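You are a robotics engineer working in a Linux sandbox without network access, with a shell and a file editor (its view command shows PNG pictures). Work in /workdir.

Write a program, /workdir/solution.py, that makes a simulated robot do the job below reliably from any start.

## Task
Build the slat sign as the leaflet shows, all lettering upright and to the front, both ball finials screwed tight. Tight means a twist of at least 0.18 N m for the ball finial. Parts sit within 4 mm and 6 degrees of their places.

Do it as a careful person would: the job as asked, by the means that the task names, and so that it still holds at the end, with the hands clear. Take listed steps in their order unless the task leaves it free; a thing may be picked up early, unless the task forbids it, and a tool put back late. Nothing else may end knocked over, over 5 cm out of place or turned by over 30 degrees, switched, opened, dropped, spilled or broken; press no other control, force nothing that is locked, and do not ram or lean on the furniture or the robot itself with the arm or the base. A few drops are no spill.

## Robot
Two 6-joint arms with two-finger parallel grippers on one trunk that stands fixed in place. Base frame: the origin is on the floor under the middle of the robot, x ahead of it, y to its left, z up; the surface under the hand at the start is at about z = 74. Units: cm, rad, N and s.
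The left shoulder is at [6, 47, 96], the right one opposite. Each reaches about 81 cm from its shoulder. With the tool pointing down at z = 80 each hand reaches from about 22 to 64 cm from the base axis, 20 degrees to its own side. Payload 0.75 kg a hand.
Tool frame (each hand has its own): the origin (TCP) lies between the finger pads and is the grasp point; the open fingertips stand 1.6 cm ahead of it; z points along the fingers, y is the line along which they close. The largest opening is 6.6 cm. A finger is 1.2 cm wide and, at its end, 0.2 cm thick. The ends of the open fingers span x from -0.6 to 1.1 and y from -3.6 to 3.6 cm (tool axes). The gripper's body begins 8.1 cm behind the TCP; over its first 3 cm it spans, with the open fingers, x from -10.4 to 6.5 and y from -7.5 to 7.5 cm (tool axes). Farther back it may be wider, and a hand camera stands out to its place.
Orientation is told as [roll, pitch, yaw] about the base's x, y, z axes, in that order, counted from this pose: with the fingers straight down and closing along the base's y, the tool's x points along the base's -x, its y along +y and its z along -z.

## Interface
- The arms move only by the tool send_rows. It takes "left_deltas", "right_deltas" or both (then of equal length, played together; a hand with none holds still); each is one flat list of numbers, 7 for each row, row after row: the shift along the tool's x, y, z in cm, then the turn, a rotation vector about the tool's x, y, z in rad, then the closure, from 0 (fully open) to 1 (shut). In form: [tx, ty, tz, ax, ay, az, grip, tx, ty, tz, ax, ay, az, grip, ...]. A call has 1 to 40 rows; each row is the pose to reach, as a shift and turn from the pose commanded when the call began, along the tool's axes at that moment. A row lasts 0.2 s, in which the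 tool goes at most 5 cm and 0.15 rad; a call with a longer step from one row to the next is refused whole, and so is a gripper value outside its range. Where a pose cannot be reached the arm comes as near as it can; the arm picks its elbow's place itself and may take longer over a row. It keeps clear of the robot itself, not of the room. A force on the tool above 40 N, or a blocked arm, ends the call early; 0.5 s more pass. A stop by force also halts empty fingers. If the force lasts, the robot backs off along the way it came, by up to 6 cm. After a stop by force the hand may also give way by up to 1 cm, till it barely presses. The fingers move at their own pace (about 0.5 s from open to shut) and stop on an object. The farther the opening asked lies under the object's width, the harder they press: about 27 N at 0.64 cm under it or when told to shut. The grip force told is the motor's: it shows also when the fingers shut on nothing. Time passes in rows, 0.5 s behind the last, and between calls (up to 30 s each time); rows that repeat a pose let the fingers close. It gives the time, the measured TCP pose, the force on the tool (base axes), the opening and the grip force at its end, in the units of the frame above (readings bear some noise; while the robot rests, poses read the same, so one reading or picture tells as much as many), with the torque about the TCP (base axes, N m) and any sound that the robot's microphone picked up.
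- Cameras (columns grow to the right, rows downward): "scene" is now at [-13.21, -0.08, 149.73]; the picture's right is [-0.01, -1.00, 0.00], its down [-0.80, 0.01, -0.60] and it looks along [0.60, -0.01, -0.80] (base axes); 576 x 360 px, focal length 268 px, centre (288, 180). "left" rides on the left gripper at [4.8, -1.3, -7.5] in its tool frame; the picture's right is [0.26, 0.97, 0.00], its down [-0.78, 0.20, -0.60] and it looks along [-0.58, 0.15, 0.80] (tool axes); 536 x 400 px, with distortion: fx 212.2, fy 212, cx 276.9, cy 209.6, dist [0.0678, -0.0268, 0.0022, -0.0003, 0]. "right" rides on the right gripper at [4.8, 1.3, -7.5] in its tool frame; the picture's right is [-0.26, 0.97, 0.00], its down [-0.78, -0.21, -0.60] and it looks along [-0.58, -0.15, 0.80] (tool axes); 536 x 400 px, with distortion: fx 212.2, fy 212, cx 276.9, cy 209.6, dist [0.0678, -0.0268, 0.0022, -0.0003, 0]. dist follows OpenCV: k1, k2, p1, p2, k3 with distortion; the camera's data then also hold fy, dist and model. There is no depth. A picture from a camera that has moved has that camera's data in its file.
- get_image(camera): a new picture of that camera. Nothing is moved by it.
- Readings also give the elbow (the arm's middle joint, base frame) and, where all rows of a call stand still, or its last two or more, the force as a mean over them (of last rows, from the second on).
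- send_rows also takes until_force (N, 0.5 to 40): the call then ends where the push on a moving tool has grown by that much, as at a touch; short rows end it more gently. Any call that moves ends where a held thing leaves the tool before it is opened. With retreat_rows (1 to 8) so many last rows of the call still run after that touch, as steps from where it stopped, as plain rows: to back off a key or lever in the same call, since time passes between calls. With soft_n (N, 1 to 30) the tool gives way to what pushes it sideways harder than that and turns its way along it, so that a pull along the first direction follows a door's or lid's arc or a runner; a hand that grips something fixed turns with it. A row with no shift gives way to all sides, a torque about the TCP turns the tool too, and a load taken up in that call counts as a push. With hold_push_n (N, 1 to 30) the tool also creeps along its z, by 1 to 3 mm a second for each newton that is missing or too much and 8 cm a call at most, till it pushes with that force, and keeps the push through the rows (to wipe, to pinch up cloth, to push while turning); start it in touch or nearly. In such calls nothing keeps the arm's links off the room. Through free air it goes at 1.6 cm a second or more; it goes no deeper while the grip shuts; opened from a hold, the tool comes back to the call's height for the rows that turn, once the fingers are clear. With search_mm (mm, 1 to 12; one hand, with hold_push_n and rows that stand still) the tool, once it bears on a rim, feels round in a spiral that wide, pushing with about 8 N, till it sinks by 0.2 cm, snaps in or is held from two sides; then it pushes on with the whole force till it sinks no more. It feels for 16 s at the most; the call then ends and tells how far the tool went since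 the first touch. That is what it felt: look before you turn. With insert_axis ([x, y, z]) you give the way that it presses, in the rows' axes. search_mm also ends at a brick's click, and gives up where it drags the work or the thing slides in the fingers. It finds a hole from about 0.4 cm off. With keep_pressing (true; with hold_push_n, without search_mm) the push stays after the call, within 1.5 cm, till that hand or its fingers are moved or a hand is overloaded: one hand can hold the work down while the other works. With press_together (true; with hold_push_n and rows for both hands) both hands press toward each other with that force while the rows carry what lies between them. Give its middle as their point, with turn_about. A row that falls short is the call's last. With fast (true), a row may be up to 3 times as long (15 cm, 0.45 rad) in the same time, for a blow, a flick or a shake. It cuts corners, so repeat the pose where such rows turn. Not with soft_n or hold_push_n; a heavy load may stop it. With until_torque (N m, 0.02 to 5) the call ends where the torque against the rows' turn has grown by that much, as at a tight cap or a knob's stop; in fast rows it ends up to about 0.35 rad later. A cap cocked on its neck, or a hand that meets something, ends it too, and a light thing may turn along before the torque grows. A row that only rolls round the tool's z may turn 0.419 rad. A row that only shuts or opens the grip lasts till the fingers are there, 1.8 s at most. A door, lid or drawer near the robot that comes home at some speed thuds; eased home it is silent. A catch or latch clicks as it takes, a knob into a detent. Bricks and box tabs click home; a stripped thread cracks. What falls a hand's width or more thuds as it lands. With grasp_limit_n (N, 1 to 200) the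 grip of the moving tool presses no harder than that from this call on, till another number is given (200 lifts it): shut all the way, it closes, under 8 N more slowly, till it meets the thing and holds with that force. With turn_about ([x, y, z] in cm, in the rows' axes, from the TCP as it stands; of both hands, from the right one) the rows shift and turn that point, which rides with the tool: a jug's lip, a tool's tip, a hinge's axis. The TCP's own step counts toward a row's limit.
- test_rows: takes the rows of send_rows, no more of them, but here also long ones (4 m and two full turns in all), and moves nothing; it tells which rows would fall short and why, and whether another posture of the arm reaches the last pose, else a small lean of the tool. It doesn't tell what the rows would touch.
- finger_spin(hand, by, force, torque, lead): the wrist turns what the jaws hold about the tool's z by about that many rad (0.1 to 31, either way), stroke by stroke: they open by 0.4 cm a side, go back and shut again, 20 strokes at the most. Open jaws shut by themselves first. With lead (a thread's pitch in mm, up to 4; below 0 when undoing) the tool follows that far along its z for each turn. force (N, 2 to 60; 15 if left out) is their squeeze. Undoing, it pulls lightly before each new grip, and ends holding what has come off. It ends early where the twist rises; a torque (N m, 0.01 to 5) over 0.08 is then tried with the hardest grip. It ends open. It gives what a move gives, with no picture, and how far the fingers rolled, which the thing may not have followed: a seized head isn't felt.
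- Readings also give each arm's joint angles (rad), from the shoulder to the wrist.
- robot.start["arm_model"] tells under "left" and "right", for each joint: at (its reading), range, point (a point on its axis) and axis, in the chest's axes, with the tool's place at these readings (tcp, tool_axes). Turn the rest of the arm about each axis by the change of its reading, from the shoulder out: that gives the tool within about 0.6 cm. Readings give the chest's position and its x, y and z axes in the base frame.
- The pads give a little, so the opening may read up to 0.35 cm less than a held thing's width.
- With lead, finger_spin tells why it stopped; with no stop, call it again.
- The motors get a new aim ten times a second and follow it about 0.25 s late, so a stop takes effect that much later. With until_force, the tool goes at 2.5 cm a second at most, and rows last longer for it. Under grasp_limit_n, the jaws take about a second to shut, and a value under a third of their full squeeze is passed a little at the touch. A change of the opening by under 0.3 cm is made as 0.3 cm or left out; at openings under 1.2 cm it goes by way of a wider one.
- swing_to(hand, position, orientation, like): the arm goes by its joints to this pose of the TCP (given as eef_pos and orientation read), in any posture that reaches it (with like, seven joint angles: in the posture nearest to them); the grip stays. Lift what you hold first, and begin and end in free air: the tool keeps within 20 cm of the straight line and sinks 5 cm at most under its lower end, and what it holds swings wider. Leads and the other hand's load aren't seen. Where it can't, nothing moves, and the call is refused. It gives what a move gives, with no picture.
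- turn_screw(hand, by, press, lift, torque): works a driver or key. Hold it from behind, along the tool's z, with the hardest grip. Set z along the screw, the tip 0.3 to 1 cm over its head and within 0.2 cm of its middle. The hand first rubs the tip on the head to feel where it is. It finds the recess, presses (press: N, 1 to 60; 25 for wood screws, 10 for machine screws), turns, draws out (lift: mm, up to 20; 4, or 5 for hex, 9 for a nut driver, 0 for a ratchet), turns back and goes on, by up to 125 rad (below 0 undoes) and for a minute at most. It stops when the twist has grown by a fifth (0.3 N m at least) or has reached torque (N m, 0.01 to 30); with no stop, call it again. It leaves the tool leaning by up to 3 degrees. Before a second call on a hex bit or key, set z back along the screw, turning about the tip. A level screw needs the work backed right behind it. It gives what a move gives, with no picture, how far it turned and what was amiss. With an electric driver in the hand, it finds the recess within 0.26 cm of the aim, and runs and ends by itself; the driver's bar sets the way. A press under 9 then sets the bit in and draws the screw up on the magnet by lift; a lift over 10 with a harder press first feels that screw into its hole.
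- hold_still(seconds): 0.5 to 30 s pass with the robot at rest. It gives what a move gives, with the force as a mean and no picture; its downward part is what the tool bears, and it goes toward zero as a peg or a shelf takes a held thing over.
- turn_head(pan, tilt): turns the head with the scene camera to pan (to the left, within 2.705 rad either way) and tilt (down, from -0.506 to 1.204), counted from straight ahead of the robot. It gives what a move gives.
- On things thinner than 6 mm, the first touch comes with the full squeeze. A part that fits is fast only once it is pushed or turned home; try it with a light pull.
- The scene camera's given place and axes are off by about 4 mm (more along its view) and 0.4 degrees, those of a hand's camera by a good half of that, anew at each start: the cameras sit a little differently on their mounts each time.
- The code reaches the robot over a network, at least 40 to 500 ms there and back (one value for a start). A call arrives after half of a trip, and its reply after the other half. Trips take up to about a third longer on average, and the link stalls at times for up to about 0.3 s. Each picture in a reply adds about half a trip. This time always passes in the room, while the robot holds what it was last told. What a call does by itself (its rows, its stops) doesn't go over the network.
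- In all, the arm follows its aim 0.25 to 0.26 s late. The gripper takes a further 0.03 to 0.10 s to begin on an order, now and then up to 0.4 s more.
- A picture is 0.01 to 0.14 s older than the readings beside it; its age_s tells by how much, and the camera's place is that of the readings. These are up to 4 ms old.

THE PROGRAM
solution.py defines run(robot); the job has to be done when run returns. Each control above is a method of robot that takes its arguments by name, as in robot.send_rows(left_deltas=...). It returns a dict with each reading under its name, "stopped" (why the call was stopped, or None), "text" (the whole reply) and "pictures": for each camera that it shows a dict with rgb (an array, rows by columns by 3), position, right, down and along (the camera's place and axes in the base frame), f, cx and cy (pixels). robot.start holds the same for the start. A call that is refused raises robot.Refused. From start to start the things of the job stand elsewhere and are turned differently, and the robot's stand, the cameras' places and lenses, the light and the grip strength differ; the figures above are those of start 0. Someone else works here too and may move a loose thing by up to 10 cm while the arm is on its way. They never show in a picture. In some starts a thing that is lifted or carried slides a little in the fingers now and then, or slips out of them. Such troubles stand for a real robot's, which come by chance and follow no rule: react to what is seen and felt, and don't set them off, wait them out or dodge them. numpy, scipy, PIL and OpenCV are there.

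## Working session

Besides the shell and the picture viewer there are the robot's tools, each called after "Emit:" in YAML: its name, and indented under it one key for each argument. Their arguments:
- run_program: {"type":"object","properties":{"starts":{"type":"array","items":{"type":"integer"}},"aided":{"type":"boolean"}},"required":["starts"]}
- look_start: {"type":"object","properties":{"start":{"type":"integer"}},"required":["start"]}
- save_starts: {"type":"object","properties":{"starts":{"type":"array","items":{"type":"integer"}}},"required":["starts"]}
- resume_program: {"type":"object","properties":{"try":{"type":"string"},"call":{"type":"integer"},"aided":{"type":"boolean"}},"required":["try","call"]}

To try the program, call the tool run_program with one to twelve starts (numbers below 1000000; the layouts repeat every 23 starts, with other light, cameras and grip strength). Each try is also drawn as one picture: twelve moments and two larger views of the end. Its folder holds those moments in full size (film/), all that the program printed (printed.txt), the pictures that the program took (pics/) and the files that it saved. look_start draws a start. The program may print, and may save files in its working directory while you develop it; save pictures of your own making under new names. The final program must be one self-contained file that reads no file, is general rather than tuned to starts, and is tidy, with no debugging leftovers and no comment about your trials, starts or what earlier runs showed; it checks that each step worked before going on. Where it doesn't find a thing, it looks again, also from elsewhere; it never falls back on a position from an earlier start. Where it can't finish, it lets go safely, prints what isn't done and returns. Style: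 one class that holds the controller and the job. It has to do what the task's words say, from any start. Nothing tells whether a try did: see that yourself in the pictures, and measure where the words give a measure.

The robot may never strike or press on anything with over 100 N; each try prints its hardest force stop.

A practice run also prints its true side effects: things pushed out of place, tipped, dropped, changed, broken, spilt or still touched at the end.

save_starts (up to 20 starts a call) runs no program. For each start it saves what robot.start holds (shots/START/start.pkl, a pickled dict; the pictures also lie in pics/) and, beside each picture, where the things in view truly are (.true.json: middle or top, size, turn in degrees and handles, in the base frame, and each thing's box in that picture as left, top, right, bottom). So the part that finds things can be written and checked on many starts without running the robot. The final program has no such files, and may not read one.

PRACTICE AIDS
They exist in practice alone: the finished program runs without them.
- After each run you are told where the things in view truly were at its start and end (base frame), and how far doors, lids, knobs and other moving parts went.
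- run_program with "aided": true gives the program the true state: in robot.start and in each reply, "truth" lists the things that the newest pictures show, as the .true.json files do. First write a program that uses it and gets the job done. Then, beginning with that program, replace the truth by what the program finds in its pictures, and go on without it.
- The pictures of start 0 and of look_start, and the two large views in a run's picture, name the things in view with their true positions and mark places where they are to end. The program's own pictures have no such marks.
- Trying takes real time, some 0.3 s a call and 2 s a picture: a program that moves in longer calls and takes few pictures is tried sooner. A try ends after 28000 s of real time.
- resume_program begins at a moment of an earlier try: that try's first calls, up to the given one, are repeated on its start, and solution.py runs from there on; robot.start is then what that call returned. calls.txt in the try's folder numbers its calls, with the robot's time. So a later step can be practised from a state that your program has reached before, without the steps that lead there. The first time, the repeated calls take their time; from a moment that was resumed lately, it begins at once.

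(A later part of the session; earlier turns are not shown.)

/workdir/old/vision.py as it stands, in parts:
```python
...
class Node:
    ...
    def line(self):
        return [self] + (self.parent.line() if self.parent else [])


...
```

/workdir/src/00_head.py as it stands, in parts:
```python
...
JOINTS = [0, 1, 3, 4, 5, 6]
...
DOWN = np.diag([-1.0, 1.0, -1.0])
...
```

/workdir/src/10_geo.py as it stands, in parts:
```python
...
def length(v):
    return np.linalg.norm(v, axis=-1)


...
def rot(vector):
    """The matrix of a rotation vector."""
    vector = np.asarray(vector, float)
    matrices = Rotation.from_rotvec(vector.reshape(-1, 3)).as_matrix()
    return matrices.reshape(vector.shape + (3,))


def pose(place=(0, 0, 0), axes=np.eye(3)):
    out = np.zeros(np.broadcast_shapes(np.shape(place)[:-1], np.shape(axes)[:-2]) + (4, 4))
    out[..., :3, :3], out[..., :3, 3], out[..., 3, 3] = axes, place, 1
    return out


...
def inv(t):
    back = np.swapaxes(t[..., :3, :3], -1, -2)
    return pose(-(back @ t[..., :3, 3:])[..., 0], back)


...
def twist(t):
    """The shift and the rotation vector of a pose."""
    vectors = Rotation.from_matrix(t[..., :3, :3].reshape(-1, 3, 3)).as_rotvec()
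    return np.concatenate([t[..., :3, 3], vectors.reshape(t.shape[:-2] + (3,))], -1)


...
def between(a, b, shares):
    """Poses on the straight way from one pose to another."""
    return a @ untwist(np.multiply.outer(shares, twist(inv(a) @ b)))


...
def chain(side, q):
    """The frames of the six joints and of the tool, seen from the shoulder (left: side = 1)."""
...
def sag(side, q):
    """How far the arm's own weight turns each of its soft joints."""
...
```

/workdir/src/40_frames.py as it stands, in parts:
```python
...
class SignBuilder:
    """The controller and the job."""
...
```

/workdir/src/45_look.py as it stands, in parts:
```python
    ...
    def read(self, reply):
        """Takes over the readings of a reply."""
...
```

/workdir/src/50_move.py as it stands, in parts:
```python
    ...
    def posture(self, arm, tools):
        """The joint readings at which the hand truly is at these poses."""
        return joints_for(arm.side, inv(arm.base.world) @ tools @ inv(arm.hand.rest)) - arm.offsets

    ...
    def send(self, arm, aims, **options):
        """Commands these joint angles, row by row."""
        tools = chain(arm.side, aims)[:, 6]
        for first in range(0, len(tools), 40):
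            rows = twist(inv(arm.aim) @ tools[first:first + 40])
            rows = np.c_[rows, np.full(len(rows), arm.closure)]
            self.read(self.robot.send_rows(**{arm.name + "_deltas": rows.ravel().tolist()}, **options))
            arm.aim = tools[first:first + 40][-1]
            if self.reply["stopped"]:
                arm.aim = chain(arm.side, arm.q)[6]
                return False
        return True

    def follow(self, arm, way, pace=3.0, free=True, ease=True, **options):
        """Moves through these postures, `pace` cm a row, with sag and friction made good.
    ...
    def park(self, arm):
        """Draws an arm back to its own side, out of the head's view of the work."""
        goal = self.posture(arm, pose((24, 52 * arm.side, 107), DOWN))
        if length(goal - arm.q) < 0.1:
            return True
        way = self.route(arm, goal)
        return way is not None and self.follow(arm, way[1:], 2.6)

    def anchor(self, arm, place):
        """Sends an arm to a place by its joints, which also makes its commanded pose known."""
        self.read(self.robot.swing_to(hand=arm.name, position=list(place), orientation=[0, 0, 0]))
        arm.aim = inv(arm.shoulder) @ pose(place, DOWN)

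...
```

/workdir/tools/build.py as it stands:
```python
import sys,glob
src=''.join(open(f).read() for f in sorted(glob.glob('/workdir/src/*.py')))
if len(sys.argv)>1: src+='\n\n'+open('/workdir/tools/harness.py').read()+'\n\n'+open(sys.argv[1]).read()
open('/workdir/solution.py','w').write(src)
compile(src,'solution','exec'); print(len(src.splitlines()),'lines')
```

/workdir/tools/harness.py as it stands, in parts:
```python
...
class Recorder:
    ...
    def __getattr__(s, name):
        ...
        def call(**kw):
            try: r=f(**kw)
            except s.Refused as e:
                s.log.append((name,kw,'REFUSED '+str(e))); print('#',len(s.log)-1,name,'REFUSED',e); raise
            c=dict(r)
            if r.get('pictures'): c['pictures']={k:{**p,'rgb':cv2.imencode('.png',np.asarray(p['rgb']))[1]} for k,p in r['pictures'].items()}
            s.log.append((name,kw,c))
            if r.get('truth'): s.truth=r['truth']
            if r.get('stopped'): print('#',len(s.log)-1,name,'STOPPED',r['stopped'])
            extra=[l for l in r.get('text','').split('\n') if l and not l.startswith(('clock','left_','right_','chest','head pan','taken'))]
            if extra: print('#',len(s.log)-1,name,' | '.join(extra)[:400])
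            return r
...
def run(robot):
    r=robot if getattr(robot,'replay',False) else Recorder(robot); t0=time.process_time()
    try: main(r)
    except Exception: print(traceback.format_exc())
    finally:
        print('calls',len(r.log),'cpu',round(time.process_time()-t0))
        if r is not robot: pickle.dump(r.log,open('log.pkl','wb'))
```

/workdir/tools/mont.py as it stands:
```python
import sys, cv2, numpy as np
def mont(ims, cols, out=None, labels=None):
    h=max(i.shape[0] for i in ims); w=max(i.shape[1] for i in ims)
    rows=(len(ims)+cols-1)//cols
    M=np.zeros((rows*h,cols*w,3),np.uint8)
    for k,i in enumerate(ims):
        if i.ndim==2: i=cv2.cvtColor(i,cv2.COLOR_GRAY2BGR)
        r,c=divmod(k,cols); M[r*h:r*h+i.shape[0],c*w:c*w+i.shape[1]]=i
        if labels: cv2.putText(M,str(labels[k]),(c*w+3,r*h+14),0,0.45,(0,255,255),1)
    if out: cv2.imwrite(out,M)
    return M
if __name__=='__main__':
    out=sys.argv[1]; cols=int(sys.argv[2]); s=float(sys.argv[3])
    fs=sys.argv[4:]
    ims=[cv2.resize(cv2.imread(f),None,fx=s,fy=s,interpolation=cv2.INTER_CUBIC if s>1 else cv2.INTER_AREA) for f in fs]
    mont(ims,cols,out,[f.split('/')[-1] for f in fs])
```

```bash
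cd /workdir && cat runs/010_start0/printed.txt | head -120; ls runs/010_start0; head -30 runs/010_start0/calls.txt
```

```text
left travel True 0.02 q [ 0.9   0.61  1.26  0.01  1.16 -0.07]
   err mrad [-1.3  -5.07  3.06  2.19 -0.81  0.78] tool [ 0.16  0.26 -1.79] dead [ 5.42 11.62  8.98  1.29  1.73  4.75]
   err mrad [ 0.61  2.68 -4.14 -3.98 -4.77  2.16] tool [-1.88  0.53  0.25] dead [ 5.26 10.93  7.89  0.    4.1   4.75]
   err mrad [-0.07 -0.47 10.05 -0.64 -0.57  0.06] tool [ 3.05 -0.03  2.51] dead [ 5.23 10.73  2.93  0.24  4.25  4.78]
   err mrad [-0.47 -0.83  3.85 -0.46  4.   -0.36] tool [1.94 0.21 0.62] dead [ 5.23 11.02  4.36  0.24  4.25  4.78]
   err mrad [ 2.21 -1.38 -3.12 -0.06  1.53  2.19] tool [-0.94 -1.11 -1.57] dead [ 4.42 11.4   3.48  0.24  4.83  4.78]
   dz -1 [ 0.3   1.62 -9.22  0.48  0.65  0.1 ] [ 1.32 -2.06  1.96]
   dz -1 [ 0.62  3.08 -5.89  1.67  8.96 -0.15] [-0.68 -0.16 -0.04]
   dz 2 [-0.87  4.1  -2.07  2.14  0.15 -1.79] [ 0.22 -0.16 -1.54]
   creep [-0.24 -0.78  0.69  0.03  0.1  -0.25]
Traceback (most recent call last):
  File "solution.py", line 1150, in run
    try: main(r)
         ~~~~^^^
  File "solution.py", line 1170, in main
    t0=time.process_time(); ok=b.travel(a,q); print(a.name,'travel',ok,round(time.process_time()-t0,2),'q',q)
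                               ~~~~~~~~^^^^^
  File "solution.py", line 1105, in travel
    return way is not None and self.follow(arm, way[1:], 2.6)
                               ~~~~~~~~~~~^^^^^^^^^^^^^^^^^^^
  File "solution.py", line 1066, in follow
    if not self.send(arm, np.concatenate([aims, aims[[-1, -1]], rest[-1:]]), **options):
           ~~~~~~~~~^^^^^^^^^^^^^^^^^^^^^^^^^^^^^^^^^^^^^^^^^^^^^^^^^^^^^^^^^^^^^^^^^^^
  File "solution.py", line 1043, in send
    self.read(self.robot.send_rows(**{arm.name + "_deltas": rows.ravel().tolist()}, **options))
              ~~~~~~~~~~~~~~~~~~~~^^^^^^^^^^^^^^^^^^^^^^^^^^^^^^^^^^^^^^^^^^^^^^^^^^^^^^^^^^^^
Refused: row 2 steps farther than a row can; nothing moved

Traceback (most recent call last):
  File "solution.py", line 1153, in run
    print('calls',len(r.log),'cpu',round(time.process_time()-t0))
                  ~~~^^^^^^^
TypeError: object of type 'function' has no len()
calls.txt
film
film.png
pics
printed.txt
solution.py
1 2.3 s swing_to
2 4.6 s swing_to
3 5.7 s turn_head
4 5.8 s get_image
5 16.8 s send_rows
6 17.8 s send_rows
7 19.2 s send_rows
8 20.6 s send_rows
9 21.9 s send_rows
10 23.3 s send_rows
11 24.7 s send_rows
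12 26.5 s send_rows
13 28.3 s send_rows
14 30.5 s send_rows
15 36.0 s hold_still
```

View /workdir/start0/pics/000_scene.png

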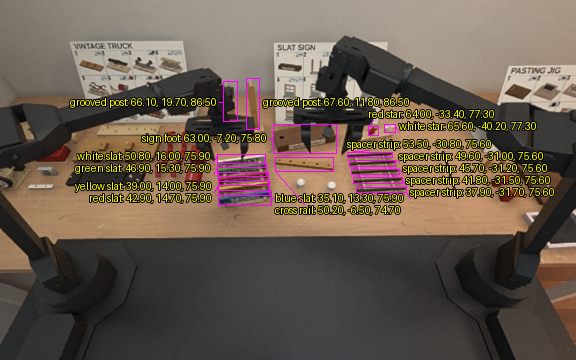

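```bash
cd /workdir && python - <<'E'
s=open('tools/harness.py').read()
s=s.replace("r=robot if getattr(robot,'replay',False) else Recorder(robot)","r=robot if getattr(robot,'replay',False) is True else Recorder(robot)")
open('tools/harness.py','w').write(s)
s=open('src/50_move.py').read()
s=s.replace('''        tools = chain(arm.side, aims)[:, 6]
        for first''','''        tools = [arm.aim]
        for tool in chain(arm.side, aims)[:, 6]:
            step = length(twist(inv(tools[-1]) @ tool).reshape(2, 3)) / (4.5, 0.14)
            tools += list(between(tools[-1], tool, np.linspace(0, 1, int(step.max()) + 2)[1:]))
        tools = np.array(tools[1:])
        for first''')
open('src/50_move.py','w').write(s)
E
cat > tmp/x2.py <<'E'
def main(robot):
    b=SignBuilder(robot)
    for a in b.arms: b.anchor(a,(24,52*a.side,107))
    rng=np.random.default_rng(0); D=[]
    for a in b.arms:
        for k,T in enumerate([pose((35,a.side*10,100),rot(Z*.5)@rot(Y*-.1)@DOWN),pose((45,a.side*15,92),rot(Z*-.3)@rot(Y*-.7)@DOWN)]):
            q=b.posture(a,T); b.follow(a,q)
            base=q-sag(a.side,q)
            def go(d,n,tag):
                b.send(a,np.tile(base+d,(n,1))); D.append((a.name,k,tag,base+d,a.q.copy(),b.reply[a.name+'_joint angles'],b.reply['clock'],b.reply[a.name+'_ft_force']))
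            go(0,3,'0')
            for d in list(range(2,26,2))+list(range(22,-26,-2))+list(range(-22,2,2)): go(d*1e-3*np.ones(6),1,'ramp')
            for j in range(6):
                for d in (20,20,0,-20,-20,0): go(d*1e-3*np.eye(6)[j],2,'one')
        b.park(a)
    pickle.dump(D,open('D.pkl','wb'))
E
python tools/build.py tmp/x2.py
```

```text
1176 lines
```

Emit:
run_program:
  starts: [0]

```text
start 0: the program ran to its end; ended at 344 s after 348 calls; force stops 0; side effects: none; picture: runs/011_start0/film.png
truly, at the start (base frame, cm): sign foot middle [63.0, -7.2, 75.8], turned -77.0 degrees; grooved post middle [66.1, 19.7, 86.5], turned -79.0 degrees; grooved post middle [67.6, 11.8, 86.5], turned 101.0 degrees; spacer strip middle [37.9, -31.7, 75.6], turned -87.0 degrees; green slat middle [46.9, 15.3, 75.9], turned -80.0 degrees; spacer strip middle [41.8, -31.5, 75.6], turned -87.0 degrees; blue slat middle [35.1, 13.3, 75.9], turned -80.0 degrees; spacer strip middle [45.7, -31.2, 75.6], turned -87.0 degrees; white slat middle [50.8, 16.0, 75.9], turned -80.0 degrees; spacer strip middle [49.6, -31.0, 75.6], turned -87.0 degrees; yellow slat middle [39.0, 14.0, 75.9], turned -80.0 degrees; spacer strip middle [53.5, -30.8, 75.6], turned -87.0 degrees; red slat middle [42.9, 14.7, 75.9], turned -80.0 degrees; cross rail middle [50.2, -6.5, 74.7], turned -99.0 degrees; red star middle [64.0, -33.4, 77.3], turned -77.0 degrees; white star middle [65.6, -40.2, 77.3], turned -77.0 degrees
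truly, at the end (base frame, cm): sign foot middle [63.0, -7.2, 75.8], turned -77.0 degrees; grooved post middle [66.1, 19.7, 86.5], turned -79.0 degrees; grooved post middle [67.6, 11.8, 86.5], turned 101.0 degrees; spacer strip middle [37.9, -31.7, 75.6], turned -87.0 degrees; green slat middle [46.9, 15.3, 75.9], turned -80.0 degrees; spacer strip middle [41.8, -31.5, 75.6], turned -87.0 degrees; blue slat middle [35.1, 13.3, 75.9], turned -80.0 degrees; spacer strip middle [45.7, -31.2, 75.6], turned -87.0 degrees; white slat middle [50.8, 16.0, 75.9], turned -80.0 degrees; spacer strip middle [49.6, -31.0, 75.6], turned -87.0 degrees; yellow slat middle [39.0, 14.0, 75.9], turned -80.0 degrees; spacer strip middle [53.5, -30.8, 75.6], turned -87.0 degrees; red slat middle [42.9, 14.7, 75.9], turned -80.0 degrees; cross rail middle [50.2, -6.5, 74.7], turned -99.0 degrees; red star middle [64.0, -33.4, 77.3], turned -77.0 degrees; white star middle [65.6, -40.2, 77.3], turned -77.0 degrees
s allow a turn about the tool's z of: [1.396, -4.712]
# 319 send_rows right joints allow a turn about the tool's z of: [1.396, -4.712]
# 320 send_rows right joints allow a turn about the tool's z of: [1.396, -4.712]
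# 321 send_rows right joints allow a turn about the tool's z of: [1.396, -4.712]
# 322 send_rows right joints allow a turn about the tool's z of: [1.396, -4.712]
# 323 send_rows right joints allow a turn about the tool's z of: [1.396, -4.712]
# 324 send_rows right joints allow a turn about the tool's z of: [1.396, -4.712]
# 325 send_rows right joints allow a turn about the tool's z of: [1.396, -4.712]
# 326 send_rows right joints allow a turn about the tool's z of: [1.396, -4.712]
# 327 send_rows right joints allow a turn about the tool's z of: [1.396, -4.712]
# 328 send_rows right joints allow a turn about the tool's z of: [1.396, -4.712]
# 329 send_rows right joints allow a turn about the tool's z of: [1.396, -4.712]
# 330 send_rows right joints allow a turn about the tool's z of: [1.396, -4.712]
# 331 send_rows right joints allow a turn about the tool's z of: [1.396, -4.712]
# 332 send_rows right joints allow a turn about the tool's z of: [1.396, -4.712]
# 333 send_rows right joints allow a turn about the tool's z of: [1.396, -4.712]
# 334 send_rows right joints allow a turn about the tool's z of: [1.396, -4.712]
# 335 send_rows right joints allow a turn about the tool's z of: [1.396, -4.712]
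# 336 send_rows right joints allow a turn about the tool's z of: [1.396, -4.712]
# 337 send_rows right joints allow a turn about the tool's z of: [1.396, -4.712]
# 338 send_rows right joints allow a turn about the tool's z of: [1.396, -4.712]
# 339 send_rows right joints allow a turn about the tool's z of: [1.396, -4.712]
# 340 send_rows right joints allow a turn about the tool's z of: [1.396, -4.712]
# 341 send_rows right joints allow a turn about the tool's z of: [1.396, -4.712]
# 342 send_rows right joints allow a turn about the tool's z of: [1.396, -4.712]
# 343 send_rows right joints allow a turn about the tool's z of: [1.396, -4.712]
# 344 send_rows right joints allow a turn about the tool's z of: [1.396, -4.712]
# 345 send_rows right joints allow a turn about the tool's z of: [1.396, -4.538]
# 346 send_rows right joints allow a turn about the tool's z of: [1.396, -4.538]
# 347 send_rows right joints allow a turn about the tool's z of: [1.396, -4.712]
# 348 send_rows right joints allow a turn about the tool's z of: [3.316, -2.793]
calls 349 cpu 1
```

```bash
cd /workdir && sed -i "s/if l and not l.startswith/if l and 'allow a turn' not in l and not l.startswith/" tools/harness.py && cat > tmp/an.py <<'E'
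import sys; sys.path.insert(0,'tools')
from lib import *
D=pickle.load(open('runs/011_start0/D.pkl','rb'))
try:
    import matplotlib; matplotlib.use('Agg'); import matplotlib.pyplot as plt
except Exception as e: print(e); plt=None
np.set_printoptions(precision=1,suppress=True,linewidth=200)
for name,k in [('left',0),('right',1)]:
    R=[d for d in D if d[0]==name and d[1]==k]
    c0=R[0][3]; side=1 if name=='left' else -1
    q0=c0+sag(side,R[0][4])
    print(name,k,q0)
    for d in R:
        print(d[2],((d[3]-c0)*1e3),(d[4]-q0)*1e3, round(d[6],1), d[7])
    break
E
python tmp/an.py
```

```text
No module named 'matplotlib'
left 0 [ 0.9  0.4  1.2 -0.1  1.5  1.5]
0 [0. 0. 0. 0. 0. 0.] [-0.8 -6.7  5.3 -0.1 -6.3 -6. ] 13.4 [-0.9, 1.7, -1.8]
ramp [2. 2. 2. 2. 2. 2.] [-0.4 -6.8  6.   1.   0.6 -3.6] 14.2 [-3.5, 4.8, -1.5]
ramp [4. 4. 4. 4. 4. 4.] [-0.1 -6.6  5.6  2.   1.1 -1.3] 14.9 [-2.6, 2.5, -0.6]
ramp [6. 6. 6. 6. 6. 6.] [ 1.8 -5.9  6.1  1.7  2.   0.7] 15.7 [-1.2, 2.5, 0.5]
ramp [8. 8. 8. 8. 8. 8.] [ 5.4 -2.8  5.9  7.1 14.2  4.2] 16.7 [-1.7, 3.7, -0.8]
ramp [10. 10. 10. 10. 10. 10.] [ 6.9 -3.5  7.5  6.1  4.4  6.8] 17.5 [2.5, -1.6, 2.0]
ramp [12. 12. 12. 12. 12. 12.] [ 5.8 -3.   8.3 11.5  8.5  4.4] 18.3 [-1.1, 1.7, 0.2]
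ramp [14. 14. 14. 14. 14. 14.] [ 8.5  0.6  7.2 15.7 13.8  7. ] 19.1 [-1.1, 2.3, 0.2]
ramp [16. 16. 16. 16. 16. 16.] [10.2  2.4 12.7 17.3 10.9  9.2] 20.0 [1.7, 0.3, 1.4]
ramp [18. 18. 18. 18. 18. 18.] [11.   3.1 15.1 21.6 14.5 11.8] 20.7 [-1.0, 2.0, 1.6]
ramp [20. 20. 20. 20. 20. 20.] [16.8  4.1 15.9 17.2 18.7 18.1] 21.5 [0.4, 0.7, 0.8]
ramp [22. 22. 22. 22. 22. 22.] [16.5  7.2 16.  22.6 21.2 17.6] 22.3 [0.7, 0.6, 2.1]
ramp [24. 24. 24. 24. 24. 24.] [17.9 12.5 20.2 22.  27.7 17.7] 23.1 [-1.7, 3.2, 0.0]
ramp [22. 22. 22. 22. 22. 22.] [18.1 12.5 20.7 21.2 25.  18. ] 23.9 [-1.2, 1.8, -1.3]
ramp [20. 20. 20. 20. 20. 20.] [18.  14.3 17.8 21.5 23.1 17.8] 24.7 [-0.6, 1.6, -0.9]
ramp [18. 18. 18. 18. 18. 18.] [17.8 14.4 16.6 21.5 24.2 17.6] 25.6 [-1.7, 2.4, -1.2]
ramp [16. 16. 16. 16. 16. 16.] [17.8 11.9 20.6 18.1 16.4 18. ] 26.4 [-1.9, 3.1, -1.7]
ramp [14. 14. 14. 14. 14. 14.] [18.8 13.3 17.6 13.3 16.5 19.4] 27.2 [-1.3, 1.0, -0.3]
ramp [12. 12. 12. 12. 12. 12.] [17.2 13.3 17.4 13.9  9.6 17.7] 28.0 [1.3, -1.8, -0.8]
ramp [10. 10. 10. 10. 10. 10.] [15.  13.  17.2 13.7 10.9 15.5] 28.8 [-2.2, 1.3, -2.4]
ramp [8. 8. 8. 8. 8. 8.] [14.2 12.1 16.2  7.8  2.1 15.1] 29.6 [2.8, -3.5, -0.1]
ramp [6. 6. 6. 6. 6. 6.] [11.4 11.9 10.2  7.5 11.2 13.8] 30.3 [-1.4, 0.9, -2.2]
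ramp [4. 4. 4. 4. 4. 4.] [11.2 11.8  9.2  2.8  8.5 11.9] 31.1 [0.3, 0.3, -1.9]
ramp [2. 2. 2. 2. 2. 2.] [ 7.2  8.2  8.2  2.5 -2.9 11.5] 31.9 [4.1, -5.2, -0.5]
ramp [0. 0. 0. 0. 0. 0.] [4.4 6.9 8.9 2.2 0.2 6.7] 32.7 [-0.9, 0.4, -2.7]
ramp [-2. -2. -2. -2. -2. -2.] [ 4.8  7.6  1.3 -2.3  2.5  6.8] 33.5 [-1.3, 0.3, -3.5]
ramp [-4. -4. -4. -4. -4. -4.] [ 4.   2.9 -0.4 -4.5 -7.4  6.5] 34.3 [3.0, -4.7, 0.5]
ramp [-6. -6. -6. -6. -6. -6.] [-0.7  2.   0.2 -2.8 -4.3  2.7] 35.0 [-1.1, -0.3, -2.7]
ramp [-8. -8. -8. -8. -8. -8.] [-1.   2.7 -1.9 -7.8 -3.5  2.6] 35.8 [0.1, -2.0, -0.7]
ramp [-10. -10. -10. -10. -10. -10.] [-5.2  0.2 -1.2 -6.8 -9.8  0.1] 36.6 [1.1, -2.3, -1.9]
ramp [-12. -12. -12. -12. -12. -12.] [ -7.5  -2.   -4.6  -7.6 -13.8  -3.7] 37.4 [1.9, -3.1, -0.3]
ramp [-14. -14. -14. -14. -14. -14.] [ -8.3  -5.2  -3.2 -11.8 -18.7  -4.5] 38.2 [1.4, -3.3, -1.1]
ramp [-16. -16. -16. -16. -16. -16.] [-10.3  -5.9  -3.9 -13.6 -18.8  -6.5] 39.0 [0.7, -0.8, -2.2]
ramp [-18. -18. -18. -18. -18. -18.] [-10.5  -5.8 -10.3 -18.2 -15.1  -7.2] 39.8 [1.1, -1.3, -2.9]
ramp [-20. -20. -20. -20. -20. -20.] [-15.7  -9.9 -10.  -16.9 -20.7 -11.9] 40.5 [0.4, -1.6, -2.1]
ramp [-22. -22. -22. -22. -22. -22.] [-16.1 -12.7 -10.6 -20.4 -20.9 -12.5] 41.3 [0.1, -2.5, -1.2]
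ramp [-24. -24. -24. -24. -24. -24.] [-16.9 -16.2 -11.1 -23.9 -28.4 -12.7] 42.1 [0.1, -1.5, -1.6]
ramp [-22. -22. -22. -22. -22. -22.] [-16.7 -17.4 -12.3 -25.2 -31.3 -12.8] 42.9 [2.8, -3.4, -1.2]
ramp [-20. -20. -20. -20. -20. -20.] [-17.4 -18.4 -10.9 -21.7 -27.3 -13.5] 43.7 [3.4, -4.7, 1.2]
ramp [-18. -18. -18. -18. -18. -18.] [-17.8 -19.1 -10.  -19.6 -28.3 -14. ] 44.5 [2.7, -2.9, 0.3]
ramp [-16. -16. -16. -16. -16. -16.] [-16.7 -18.8 -10.8 -18.5 -13.4 -13. ] 45.3 [-3.0, 4.1, -3.1]
ramp [-14. -14. -14. -14. -14. -14.] [-17.3 -18.1 -12.5 -17.9 -16.5 -13.7] 46.0 [1.8, -1.6, 0.2]
ramp [-12. -12. -12. -12. -12. -12.] [-17.  -18.9 -11.5 -14.1 -15.  -13.6] 46.8 [0.6, -0.1, 0.1]
ramp [-10. -10. -10. -10. -10. -10.] [-15.4 -18.6 -11.2 -11.2 -15.1 -12. ] 47.6 [1.4, -1.4, 0.7]
ramp [-8. -8. -8. -8. -8. -8.] [-13.  -18.1 -11.1 -11.7 -13.4  -8.5] 48.4 [1.3, -0.8, 1.0]
ramp [-6. -6. -6. -6. -6. -6.] [-11.3 -18.9  -8.7  -7.4  -9.3  -7.8] 49.2 [1.1, -0.6, 0.7]
ramp [-4. -4. -4. -4. -4. -4.] [ -9.6 -17.9  -5.6  -7.7 -11.2  -5.7] 50.0 [1.0, -1.3, 2.5]
ramp [-2. -2. -2. -2. -2. -2.] [ -8.6 -17.   -6.   -3.2  -7.9  -4.8] 50.8 [1.0, -0.6, 2.1]
ramp [0. 0. 0. 0. 0. 0.] [ -5.  -13.8  -4.   -2.6  -1.8  -1.7] 51.5 [-0.8, 2.1, 1.4]
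one [20.  0.  0.  0.  0.  0.] [ 17.  -10.5  -3.8  -3.3  -0.    0.7] 52.5 [-0.8, 1.6, 0.9]
one [20.  0.  0.  0.  0.  0.] [ 17.2 -10.7  -3.2  -3.3  -0.4   1. ] 53.5 [-0.9, 2.7, 1.1]
one [0. 0. 0. 0. 0. 0.] [  4.6 -10.8   0.8  -1.1  -6.3  -0.4] 54.5 [1.2, -1.7, 2.4]
one [-20.   0.   0.   0.   0.   0.] [-16.1 -11.7   2.8  -1.9  -0.3   1.1] 55.5 [-3.1, 4.7, -1.2]
one [-20.   0.   0.   0.   0.   0.] [-16.1 -11.7   2.8  -1.9  -0.3   1.1] 56.5 [-3.5, 5.2, -0.6]
one [0. 0. 0. 0. 0. 0.] [-3.6 -9.5 -0.7 -3.8 -0.1  1.5] 57.5 [-1.9, 1.6, 0.3]
one [ 0. 20.  0.  0.  0.  0.] [-4.3  4.6  0.3 -1.4 -2.1  0.3] 58.4 [-0.6, 1.3, -0.1]
one [ 0. 20.  0.  0.  0.  0.] [-4.1  4.4  1.  -1.4 -2.5  0.5] 59.4 [-1.7, 2.1, 1.0]
one [0. 0. 0. 0. 0. 0.] [-4.5  5.4 -1.3 -0.2  5.8 -1.1] 60.4 [-0.8, 1.5, -1.7]
one [  0. -20.   0.   0.   0.   0.] [-3.3 -5.5 -1.9 -0.7  5.4  1. ] 61.4 [1.9, -1.6, -1.0]
one [  0. -20.   0.   0.   0.   0.] [-3.3 -5.6 -2.8 -0.7  6.4  0.9] 62.4 [1.9, -1.8, -3.2]
one [0. 0. 0. 0. 0. 0.] [-4.1 -7.3 -0.1  0.3 -3.7 -0.9] 63.4 [2.6, -1.9, 1.7]
one [ 0.  0. 20.  0.  0.  0.] [-3.8 -7.2 12.5  0.6 -2.3 -0.3] 64.3 [1.6, -2.6, 1.8]
one [ 0.  0. 20.  0.  0.  0.] [-3.5 -5.9 11.2  0.4 -0.3 -0. ] 65.3 [1.7, -1.7, 1.8]
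one [0. 0. 0. 0. 0. 0.] [-3.2 -7.2  7.   0.6  3.5  1.7] 66.3 [-2.5, 4.1, -2.6]
one [  0.   0. -20.   0.   0.   0.] [ -3.2  -7.6 -10.1  -0.8  -0.3   1.1] 67.3 [-2.5, 2.9, -1.3]
one [  0.   0. -20.   0.   0.   0.] [ -3.1  -6.8 -12.   -0.8   0.8   1. ] 68.3 [-2.1, 4.5, -1.9]
one [0. 0. 0. 0. 0. 0.] [-2.8 -7.3 -6.6 -1.4  0.7 -0.1] 69.3 [2.6, -2.3, 2.8]
one [ 0.  0.  0. 20.  0.  0.] [-2.7 -6.4 -2.7 14.4 -1.2 -0.5] 70.3 [3.0, -3.1, 2.4]
one [ 0.  0.  0. 20.  0.  0.] [-2.6 -6.6 -2.  14.4 -1.7 -0.3] 71.2 [2.3, -1.4, 1.4]
one [0. 0. 0. 0. 0. 0.] [-2.6 -6.3 -2.4  0.1 -0.3  0.5] 72.2 [1.1, -2.4, 1.1]
one [  0.   0.   0. -20.   0.   0.] [ -2.9  -6.4  -2.  -12.1  -0.1   0. ] 73.2 [0.4, 0.1, 1.1]
one [  0.   0.   0. -20.   0.   0.] [ -2.9  -6.4  -2.  -12.1  -0.1   0. ] 74.2 [1.0, 0.2, 0.8]
one [0. 0. 0. 0. 0. 0.] [-2.7 -6.5 -0.7 -3.9 -2.2  0.8] 75.2 [0.9, 0.1, 0.3]
one [ 0.  0.  0.  0. 20.  0.] [-2.2 -6.  -0.9  0.2 14.2  2. ] 76.2 [1.2, -2.0, 1.3]
one [ 0.  0.  0.  0. 20.  0.] [-2.5 -6.1 -0.8  1.2 14.3  1.7] 77.2 [0.8, -2.3, 0.3]
one [0. 0. 0. 0. 0. 0.] [-2.1 -6.2 -0.4 -2.6  3.3  0.4] 78.2 [-0.9, 0.4, 0.6]
one [  0.   0.   0.   0. -20.   0.] [ -2.3  -6.6   0.2  -2.5 -15.    0.1] 79.1 [-2.1, 2.2, -0.6]
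one [  0.   0.   0.   0. -20.   0.] [ -2.2  -6.3  -0.6  -2.5 -14.5   0.2] 80.1 [-1.9, 2.3, -0.4]
one [0. 0. 0. 0. 0. 0.] [-1.8 -6.9  0.6 -3.6 -6.1  0.7] 81.1 [1.1, 0.0, 0.1]
one [ 0.  0.  0.  0.  0. 20.] [-2.4 -5.9 -1.3 -0.1 -0.7 11.8] 82.1 [-1.8, 0.9, 0.0]
one [ 0.  0.  0.  0.  0. 20.] [-2.4 -5.9 -1.3 -0.1 -0.7 11.8] 83.1 [-1.4, 1.8, -1.0]
one [0. 0. 0. 0. 0. 0.] [-2.  -5.1 -1.7 -1.8 -4.2 12.3] 84.1 [2.0, -1.8, 1.0]
one [  0.   0.   0.   0.   0. -20.] [ -1.7  -7.1   1.9   0.6  -6.9 -10.2] 85.0 [0.5, -0.6, 0.4]
one [  0.   0.   0.   0.   0. -20.] [ -2.   -6.7   1.4   0.6  -6.8 -11.6] 86.0 [0.2, -1.3, -0.3]
one [0. 0. 0. 0. 0. 0.] [-2.  -6.7  1.  -0.2 -0.2 -8.5] 87.0 [-0.5, 0.5, 0.0]
```

```bash
cd /workdir && cat > tmp/an.py <<'E'
import sys; sys.path.insert(0,'tools')
from lib import *
D=pickle.load(open('runs/011_start0/D.pkl','rb'))
np.set_printoptions(precision=1,suppress=True,linewidth=200)
for name,k in [('left',0)]:
    R=[d for d in D if d[0]==name and d[1]==k]
    c0=R[0][3]; side=1 if name=='left' else -1
    q0=c0+sag(side,R[0][4]); T0=chain(side,q0)[6]
    for d in R[:34]+R[49:67]:
        J=np.array(d[5])[JOINTS]
        print(((d[3]-c0)*1e3).round().astype(int),(d[4]-q0)*1e3,(J-q0)*1e3, twist(inv(chain(side,J)[6])@chain(side,d[4])[6])*[10,10,10,1e3,1e3,1e3])
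E
python tmp/an.py; python - <<'E'
import pickle
L=pickle.load(open('/workdir/runs/011_start0/log.pkl','rb'))
print(L[10][2]['text']); print({k:v for k,v in L[10][2].items() if k not in('text',)})
E
```

```text
[0 0 0 0 0 0] [-0.8 -6.7  5.3 -0.1 -6.3 -6. ] [-0.1 -5.6  7.   0.5 -6.1 -5.4] [-0.6 -0.3 -1.   2.8 -0.9 -0.4]
[2 2 2 2 2 2] [-0.4 -6.8  6.   1.   0.6 -3.6] [-0.1 -5.6  5.   1.5  0.9 -4.4] [-0.2  0.2 -0.3  0.5 -0.5 -1.1]
[4 4 4 4 4 4] [-0.1 -6.6  5.6  2.   1.1 -1.3] [-0.1 -5.6  5.   3.5  0.9 -2.4] [-0.3  0.2 -0.3  0.  -1.5 -1. ]
[6 6 6 6 6 6] [ 1.8 -5.9  6.1  1.7  2.   0.7] [ 0.9 -5.6  5.   3.5  1.9 -0.4] [ 0.1  0.2  0.2 -1.1 -1.6  0. ]
[8 8 8 8 8 8] [ 5.4 -2.8  5.9  7.1 14.2  4.2] [ 4.9 -2.6  5.   6.5 14.9  2.6] [ 0.4 -0.   0.2  0.1  0.6 -1. ]
[10 10 10 10 10 10] [ 6.9 -3.5  7.5  6.1  4.4  6.8] [ 6.9 -2.6  7.   8.5  5.9  4.6] [-0.5 -0.1 -0.3  1.6 -2.6 -2.1]
[12 12 12 12 12 12] [ 5.8 -3.   8.3 11.5  8.5  4.4] [ 6.9 -2.6  7.  12.5 10.9  4.6] [-0.7 -0.1  0.3  1.3 -1.1 -0.8]
[14 14 14 14 14 14] [ 8.5  0.6  7.2 15.7 13.8  7. ] [ 7.9  1.4  7.  17.5 14.9  6.6] [-0.1 -0.2 -0.3  1.6 -1.9  0.3]
[16 16 16 16 16 16] [10.2  2.4 12.7 17.3 10.9  9.2] [ 9.9  1.4 15.  17.5  8.9  9.6] [ 0.1 -0.2 -0.2 -0.6 -0.2  0.7]
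[18 18 18 18 18 18] [11.   3.1 15.1 21.6 14.5 11.8] [11.9  2.4 15.  20.5 14.9 11.6] [-0.2 -0.1  0.4 -0.3  1.2 -1.1]
[20 20 20 20 20 20] [16.8  4.1 15.9 17.2 18.7 18.1] [16.9  4.4 15.  17.5 19.9 16.6] [-0.1 -0.   0.1  0.6 -0.3 -1.5]
[22 22 22 22 22 22] [16.5  7.2 16.  22.6 21.2 17.6] [16.9  6.4 15.  22.5 21.9 16.6] [-0.1  0.   0.6 -1.   0.3 -1.2]
[24 24 24 24 24 24] [17.9 12.5 20.2 22.  27.7 17.7] [16.9 11.4 21.  22.5 28.9 16.6] [ 0.3 -0.5  0.2  1.1 -0.6 -0. ]
[22 22 22 22 22 22] [18.1 12.5 20.7 21.2 25.  18. ] [18.9 13.4 21.  20.5 26.9 16.6] [-0.3 -0.4 -0.5  3.1  0.5 -2.3]
[20 20 20 20 20 20] [18.  14.3 17.8 21.5 23.1 17.8] [18.9 13.4 21.  20.5 21.9 16.6] [-0.3 -0.5 -0.5  1.1  1.  -2.3]
[18 18 18 18 18 18] [17.8 14.4 16.6 21.5 24.2 17.6] [18.9 13.4 19.  20.5 22.9 16.6] [-0.3 -0.3 -0.2  0.1  1.1 -2.2]
[16 16 16 16 16 16] [17.8 11.9 20.6 18.1 16.4 18. ] [18.9 13.4 19.  17.5 17.9 16.6] [-0.4  0.1 -0.2  1.5  0.5 -2.5]
[14 14 14 14 14 14] [18.8 13.3 17.6 13.3 16.5 19.4] [18.9 13.4 19.  13.5 15.9 16.6] [-0.1 -0.2 -0.5  0.9 -0.3 -3. ]
[12 12 12 12 12 12] [17.2 13.3 17.4 13.9  9.6 17.7] [16.9 13.4 19.  13.5  8.9 16.6] [ 0.2 -0.2 -0.5  1.1  0.3 -1. ]
[10 10 10 10 10 10] [15.  13.  17.2 13.7 10.9 15.5] [14.9 13.4 17.  13.5 10.9 15.6] [ 0.1  0.  -0.1  0.2  0.2  0.2]
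[8 8 8 8 8 8] [14.2 12.1 16.2  7.8  2.1 15.1] [13.9 11.4 15.   8.5  3.9 13.6] [ 0.1 -0.1  0.7 -0.1 -0.7 -1. ]
[6 6 6 6 6 6] [11.4 11.9 10.2  7.5 11.2 13.8] [ 9.9 11.4 10.   8.5 10.9 11.6] [ 0.6 -0.   0.2 -0.9 -0.9 -0.5]
[4 4 4 4 4 4] [11.2 11.8  9.2  2.8  8.5 11.9] [ 9.9 11.4  8.   3.5  8.9 11.6] [ 0.5  0.1  0.5 -1.2 -0.6  1.2]
[2 2 2 2 2 2] [ 7.2  8.2  8.2  2.5 -2.9 11.5] [ 7.9  8.4  8.   1.5 -3.1  9.6] [-0.1  0.1 -0.  -0.1  1.  -2.7]
[0 0 0 0 0 0] [4.4 6.9 8.9 2.2 0.2 6.7] [4.9 8.4 7.  1.5 1.9 6.6] [-0.1  0.1 -0.1  1.4  0.5 -0.6]
[-2 -2 -2 -2 -2 -2] [ 4.8  7.6  1.3 -2.3  2.5  6.8] [ 4.9  8.4  1.  -1.5  1.9  6.6] [-0.2  0.2 -0.3 -0.2 -0.8 -0.3]
[-4 -4 -4 -4 -4 -4] [ 4.   2.9 -0.4 -4.5 -7.4  6.5] [ 2.9  2.4  0.  -1.5 -8.1  6.6] [-0.1  0.   0.1 -1.  -2.9  1.5]
[-6 -6 -6 -6 -6 -6] [-0.7  2.   0.2 -2.8 -4.3  2.7] [-0.1  2.4  0.  -1.5 -5.1  1.6] [-0.5  0.3 -0.1 -0.8 -1.2 -1.6]
[-8 -8 -8 -8 -8 -8] [-1.   2.7 -1.9 -7.8 -3.5  2.6] [-0.1  1.4  0.  -6.5 -5.1  1.6] [-0.6 -0.1  0.1 -1.2 -1.1 -1.8]
[-10 -10 -10 -10 -10 -10] [-5.2  0.2 -1.2 -6.8 -9.8  0.1] [ -6.1  -0.6   0.   -6.5 -10.1  -2.4] [ 0.3 -0.3 -0.1  0.3 -0.3 -1.6]
[-12 -12 -12 -12 -12 -12] [ -7.5  -2.   -4.6  -7.6 -13.8  -3.7] [ -7.1  -2.6  -4.   -6.5 -15.1  -5.4] [-0.3  0.1  0.1 -1.4 -0.9 -2. ]
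[-14 -14 -14 -14 -14 -14] [ -8.3  -5.2  -3.2 -11.8 -18.7  -4.5] [ -9.1  -5.6  -4.  -10.5 -18.1  -5.4] [ 0.2 -0.   0.4 -0.6 -1.2  0.1]
[-16 -16 -16 -16 -16 -16] [-10.3  -5.9  -3.9 -13.6 -18.8  -6.5] [ -9.1  -5.6  -4.  -13.5 -18.1  -7.4] [-0.6 -0.  -0.1  0.8 -0.2 -2.1]
[-18 -18 -18 -18 -18 -18] [-10.5  -5.8 -10.3 -18.2 -15.1  -7.2] [-11.1  -5.6 -11.  -17.5 -13.1  -9.4] [ 0.1 -0.3  0.1  1.6 -0.9 -1.5]
[20  0  0  0  0  0] [ 17.  -10.5  -3.8  -3.3  -0.    0.7] [ 16.9 -10.6  -4.   -1.5   0.9  -0.4] [-0.3 -0.1  0.1  0.5 -1.8 -0.8]
[20  0  0  0  0  0] [ 17.2 -10.7  -3.2  -3.3  -0.4   1. ] [ 16.9 -10.6  -4.   -1.5   0.9  -0.4] [-0.2 -0.1  0.2  0.5 -1.8 -0.8]
[0 0 0 0 0 0] [  4.6 -10.8   0.8  -1.1  -6.3  -0.4] [  4.9 -10.6   1.    0.5  -6.1  -0.4] [-0.5 -0.  -0.1  0.4 -1.6 -0.2]
[-20   0   0   0   0   0] [-16.1 -11.7   2.8  -1.9  -0.3   1.1] [-16.1 -10.6   1.    0.5   1.9  -0.4] [-0.5  0.   0.   1.2 -2.5 -1.2]
[-20   0   0   0   0   0] [-16.1 -11.7   2.8  -1.9  -0.3   1.1] [-16.1 -10.6   0.    0.5   1.9  -0.4] [-0.4  0.3  0.3  0.2 -2.4 -1.1]
[0 0 0 0 0 0] [-3.6 -9.5 -0.7 -3.8 -0.1  1.5] [ -4.1 -10.6   0.   -1.5  -1.1  -0.4] [-0.2  0.   0.3 -1.5 -2.1 -1.2]
[ 0 20  0  0  0  0] [-4.3  4.6  0.3 -1.4 -2.1  0.3] [-4.1  4.4  0.   0.5 -1.1 -0.4] [-0.4 -0.1  0.2  0.3 -1.9 -0.7]
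[ 0 20  0  0  0  0] [-4.1  4.4  1.  -1.4 -2.5  0.5] [-4.1  4.4  0.   0.5 -1.1 -0.4] [-0.3 -0.   0.3  0.3 -1.9 -0.7]
[0 0 0 0 0 0] [-4.5  5.4 -1.3 -0.2  5.8 -1.1] [-4.1  4.4  0.   0.5  5.9 -0.4] [-0.4 -0.3  0.1  0.3 -0.7  0.3]
[  0 -20   0   0   0   0] [-3.3 -5.5 -1.9 -0.7  5.4  1. ] [-4.1 -5.6  0.   0.5  3.9 -0.4] [ 0.1 -0.2 -0.6  0.2 -1.3 -0.7]
[  0 -20   0   0   0   0] [-3.3 -5.6 -2.8 -0.7  6.4  0.9] [-4.1 -5.6  0.   0.5  3.9 -0.4] [ 0.  -0.2 -0.9  0.2 -1.3 -0.7]
[0 0 0 0 0 0] [-4.1 -7.3 -0.1  0.3 -3.7 -0.9] [-4.1 -7.6  0.   0.5 -3.1 -0.4] [-0.  -0.2  0.1  0.4 -0.2  0.5]
[ 0  0 20  0  0  0] [-3.8 -7.2 12.5  0.6 -2.3 -0.3] [-4.1 -7.6 12.   0.5 -1.1 -0.4] [ 0.2 -0.2  0.3  0.4  0.1  0.3]
[ 0  0 20  0  0  0] [-3.5 -5.9 11.2  0.4 -0.3 -0. ] [-4.1 -7.6 12.   0.5 -1.1 -0.4] [ 0.3 -0.1  0.5 -1.6  0.1  0.3]
[0 0 0 0 0 0] [-3.2 -7.2  7.   0.6  3.5  1.7] [-4.1 -7.6  7.   0.5  5.9 -0.4] [ 0.4 -0.6  0.1  2.2 -0.1 -1.1]
[  0   0 -20   0   0   0] [ -3.2  -7.6 -10.1  -0.8  -0.3   1.1] [ -4.1  -5.6 -13.    0.5   1.9  -0.4] [ 0.2  0.2 -0.1  1.3 -1.4 -0.3]
[  0   0 -20   0   0   0] [ -3.1  -6.8 -12.   -0.8   0.8   1. ] [ -4.1  -5.6 -13.    0.5   1.9  -0.4] [ 0.2 -0.  -0.3  1.3 -1.4 -0.3]
[0 0 0 0 0 0] [-2.8 -7.3 -6.6 -1.4  0.7 -0.1] [-4.1 -5.6 -9.   0.5  1.9 -0.4] [ 0.3  0.3 -0.2  0.5 -1.9  1.3]
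clock: 18.3
left_eef_pos: [34.39, 10.0, 99.87]
left_orientation: [0.012, -0.087, 0.499]
left_ft_force: [-1.1, 1.7, 0.2]
left_torque: [0.01, -0.02, -0.06]
left_grip_width: 6.6
left_grasp_force: 0.1
left_joint angles: [0.955, 0.382, 0.0, 1.25, -0.087, 1.513, 1.459]
left_elbow: [15.71, 33.38, 121.61]
right_eef_pos: [23.97, -51.95, 106.66]
right_orientation: [0.002, 0.014, -0.002]
right_ft_force: [1.9, -0.1, 0.2]
right_torque: [-0.01, 0.03, -0.07]
right_grip_width: 6.6
right_grasp_force: 0.0
right_joint angles: [-0.265, -0.564, 0.0, 2.065, -0.003, 1.655, -0.265]
right_elbow: [-4.6, -44.1, 124.51]
left joints allow a turn about the tool's z of: [4.538, -1.571]
chest position: [0.01, -0.01, 95.99]
chest axes: [[1.0, 0.0, 0.0], [0.0, 1.0, 0.0], [0.0, 0.0, 1.0]]
head pan, tilt: [-0.01, 0.923]
{'stopped': None, 'clock': 18.3, 'left_eef_pos': [34.39, 10.0, 99.87], 'left_orientation': [0.012, -0.087, 0.499], 'left_ft_force': [-1.1, 1.7, 0.2], 'left_torque': [0.01, -0.02, -0.06], 'left_grip_width': 6.6, 'left_grasp_force': 0.1, 'left_joint angles': [0.955, 0.382, 0.0, 1.25, -0.087, 1.513, 1.459], 'left_elbow': [15.71, 33.38, 121.61], 'right_eef_pos': [23.97, -51.95, 106.66], 'right_orientation': [0.002, 0.014, -0.002], 'right_ft_force': [1.9, -0.1, 0.2], 'right_torque': [-0.01, 0.03, -0.07], 'right_grip_width': 6.6, 'right_grasp_force': 0.0, 'right_joint angles': [-0.265, -0.564, 0.0, 2.065, -0.003, 1.655, -0.265], 'right_elbow': [-4.6, -44.1, 124.51], "left joints allow a turn about the tool's z of": [4.538, -1.571], 'chest position': [0.01, -0.01, 95.99], 'chest axes': [[1.0, 0.0, 0.0], [0.0, 1.0, 0.0], [0.0, 0.0, 1.0]], 'head pan, tilt': [-0.01, 0.923], 'pictures': {}}
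```

```bash
cd /workdir && cat > tmp/an.py <<'E'
import sys; sys.path.insert(0,'tools')
from lib import *
D=pickle.load(open('runs/011_start0/D.pkl','rb'))
im=np.full((4*230,6*260,3),255,np.uint8)
for r,(name,k) in enumerate([('left',0),('left',1),('right',0),('right',1)]):
    R=[d for d in D if d[0]==name and d[1]==k]
    c0=R[0][3]; side=1 if name=='left' else -1
    q0=c0+sag(side,R[0][4])
    C=np.array([d[3]-c0 for d in R[:49]])*1e3; Q=np.array([d[4]-q0 for d in R[:49]])*1e3; J=np.array([np.array(d[5])[JOINTS]-q0 for d in R[:49]])*1e3
    for j in range(6):
        o=np.array([130+260*j,115+230*r])
        cv2.line(im,tuple(o+[-100,100]),tuple(o+[100,-100]),(200,200,200))
        for A,col in((Q,(255,0,0)),(J,(0,0,255))):
            cv2.polylines(im,[(o+np.c_[C[:,j],-A[:,j]]*4).astype(np.int32)],False,col,1,cv2.LINE_AA)
cv2.imwrite('tmp/a.png',im)
E
python tmp/an.py
```

```text
(no output)
```

View /workdir/tmp/a.png

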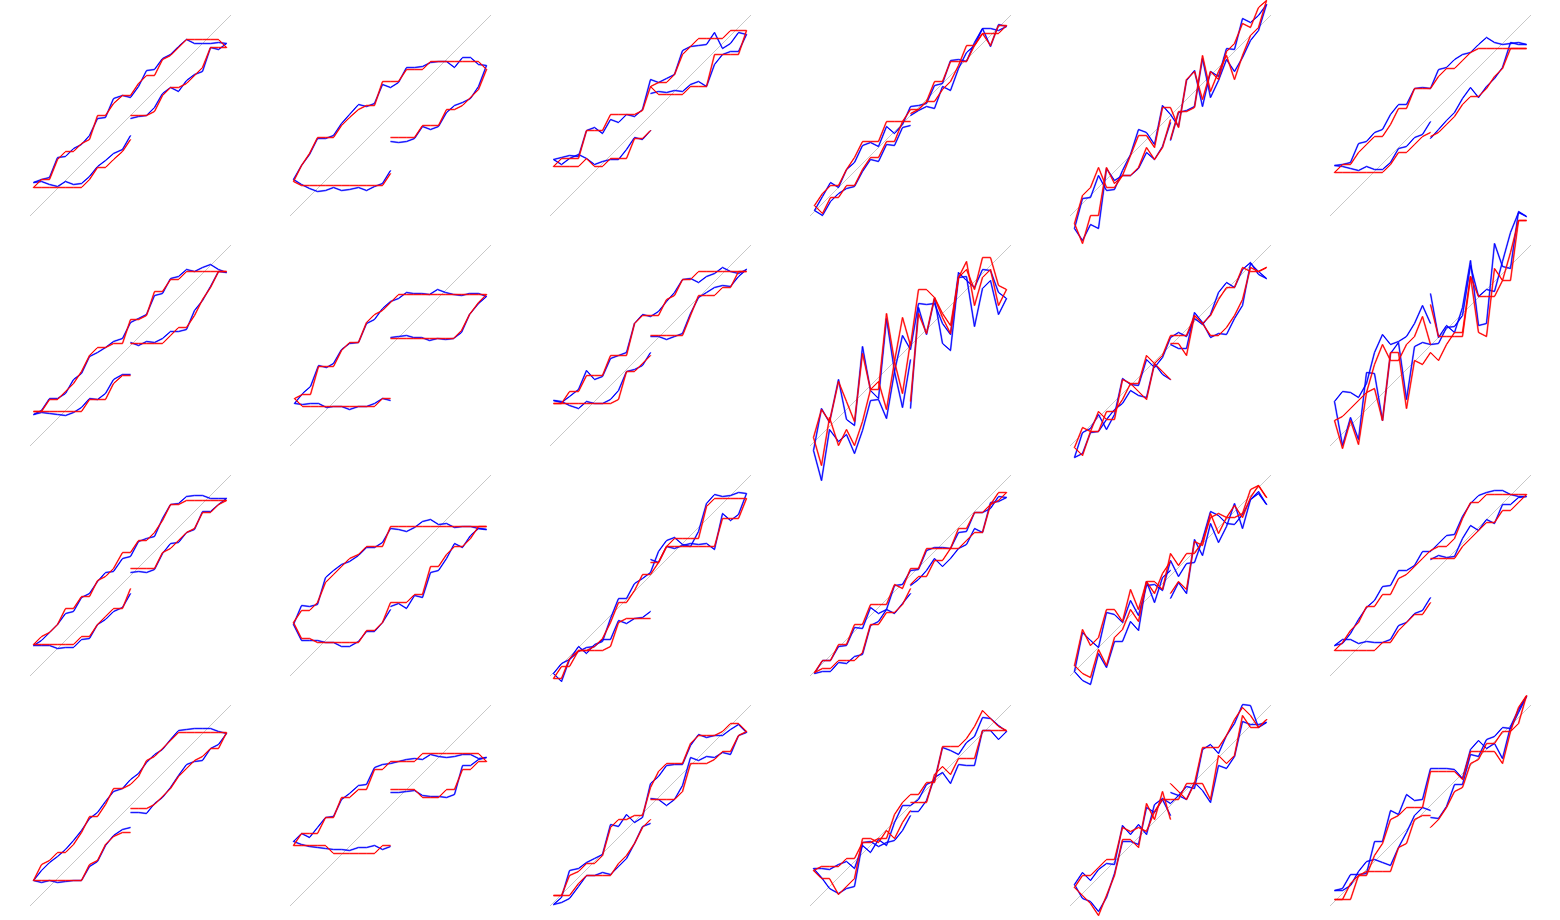

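```bash
cd /workdir && cat > tmp/x2.py <<'E'
def main(robot):
    np.set_printoptions(precision=1,suppress=True,linewidth=200)
    b=SignBuilder(robot)
    a=b.left; b.anchor(a,(24,52*a.side,107))
    rng=np.random.default_rng(0); D=[]
    T=pose((35,a.side*10,100),rot(Z*.5)@rot(Y*-.1)@DOWN)
    q=b.posture(a,T); b.follow(a,q)
    base=q-sag(a.side,q); T0=chain(1,q)[6]
    def go(ds,tag):
        b.send(a,base+np.array(ds)*1e-3); J=np.array(b.reply['left_joint angles'])[JOINTS]
        print(tag,(a.q-q)*1e3,(J-q)*1e3,((chain(1,a.q)[6]-T0)[:3,3]*10),b.reply['clock'])
    z=np.zeros(6); e=np.eye(6)
    go([z]*3,'0')
    for i in range(6): go([z+rng.normal(size=6)*1e-3],'tiny')
    for i in range(6): go([e[0]*.3*(-1)**i],'.3')
    for i in range(6): go([e[0]*1.5*(-1)**i],'1.5')
    for i in range(6): go([e[0]*20,e[0]*20,z,z,z],'out-back')
    for i in range(6): go([e[4]*s for s in [15,15]+list(np.linspace(15,0,15))],'ramp5')
    for i in range(6): go([np.ones(6)*s for s in [30,30]+list(np.linspace(30,0,15))],'rampall')
    for i in range(6): go([np.ones(6)*s for s in [30,-30,24,-24,18,-18,14,-14,11,-11,8,-8,5,-5,3,-3,0,0]],'dither')
    print(robot.test_rows(left_deltas=[1,0,0,0,0,0,0]))
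E
python tools/build.py tmp/x2.py
```

```text
1181 lines
```

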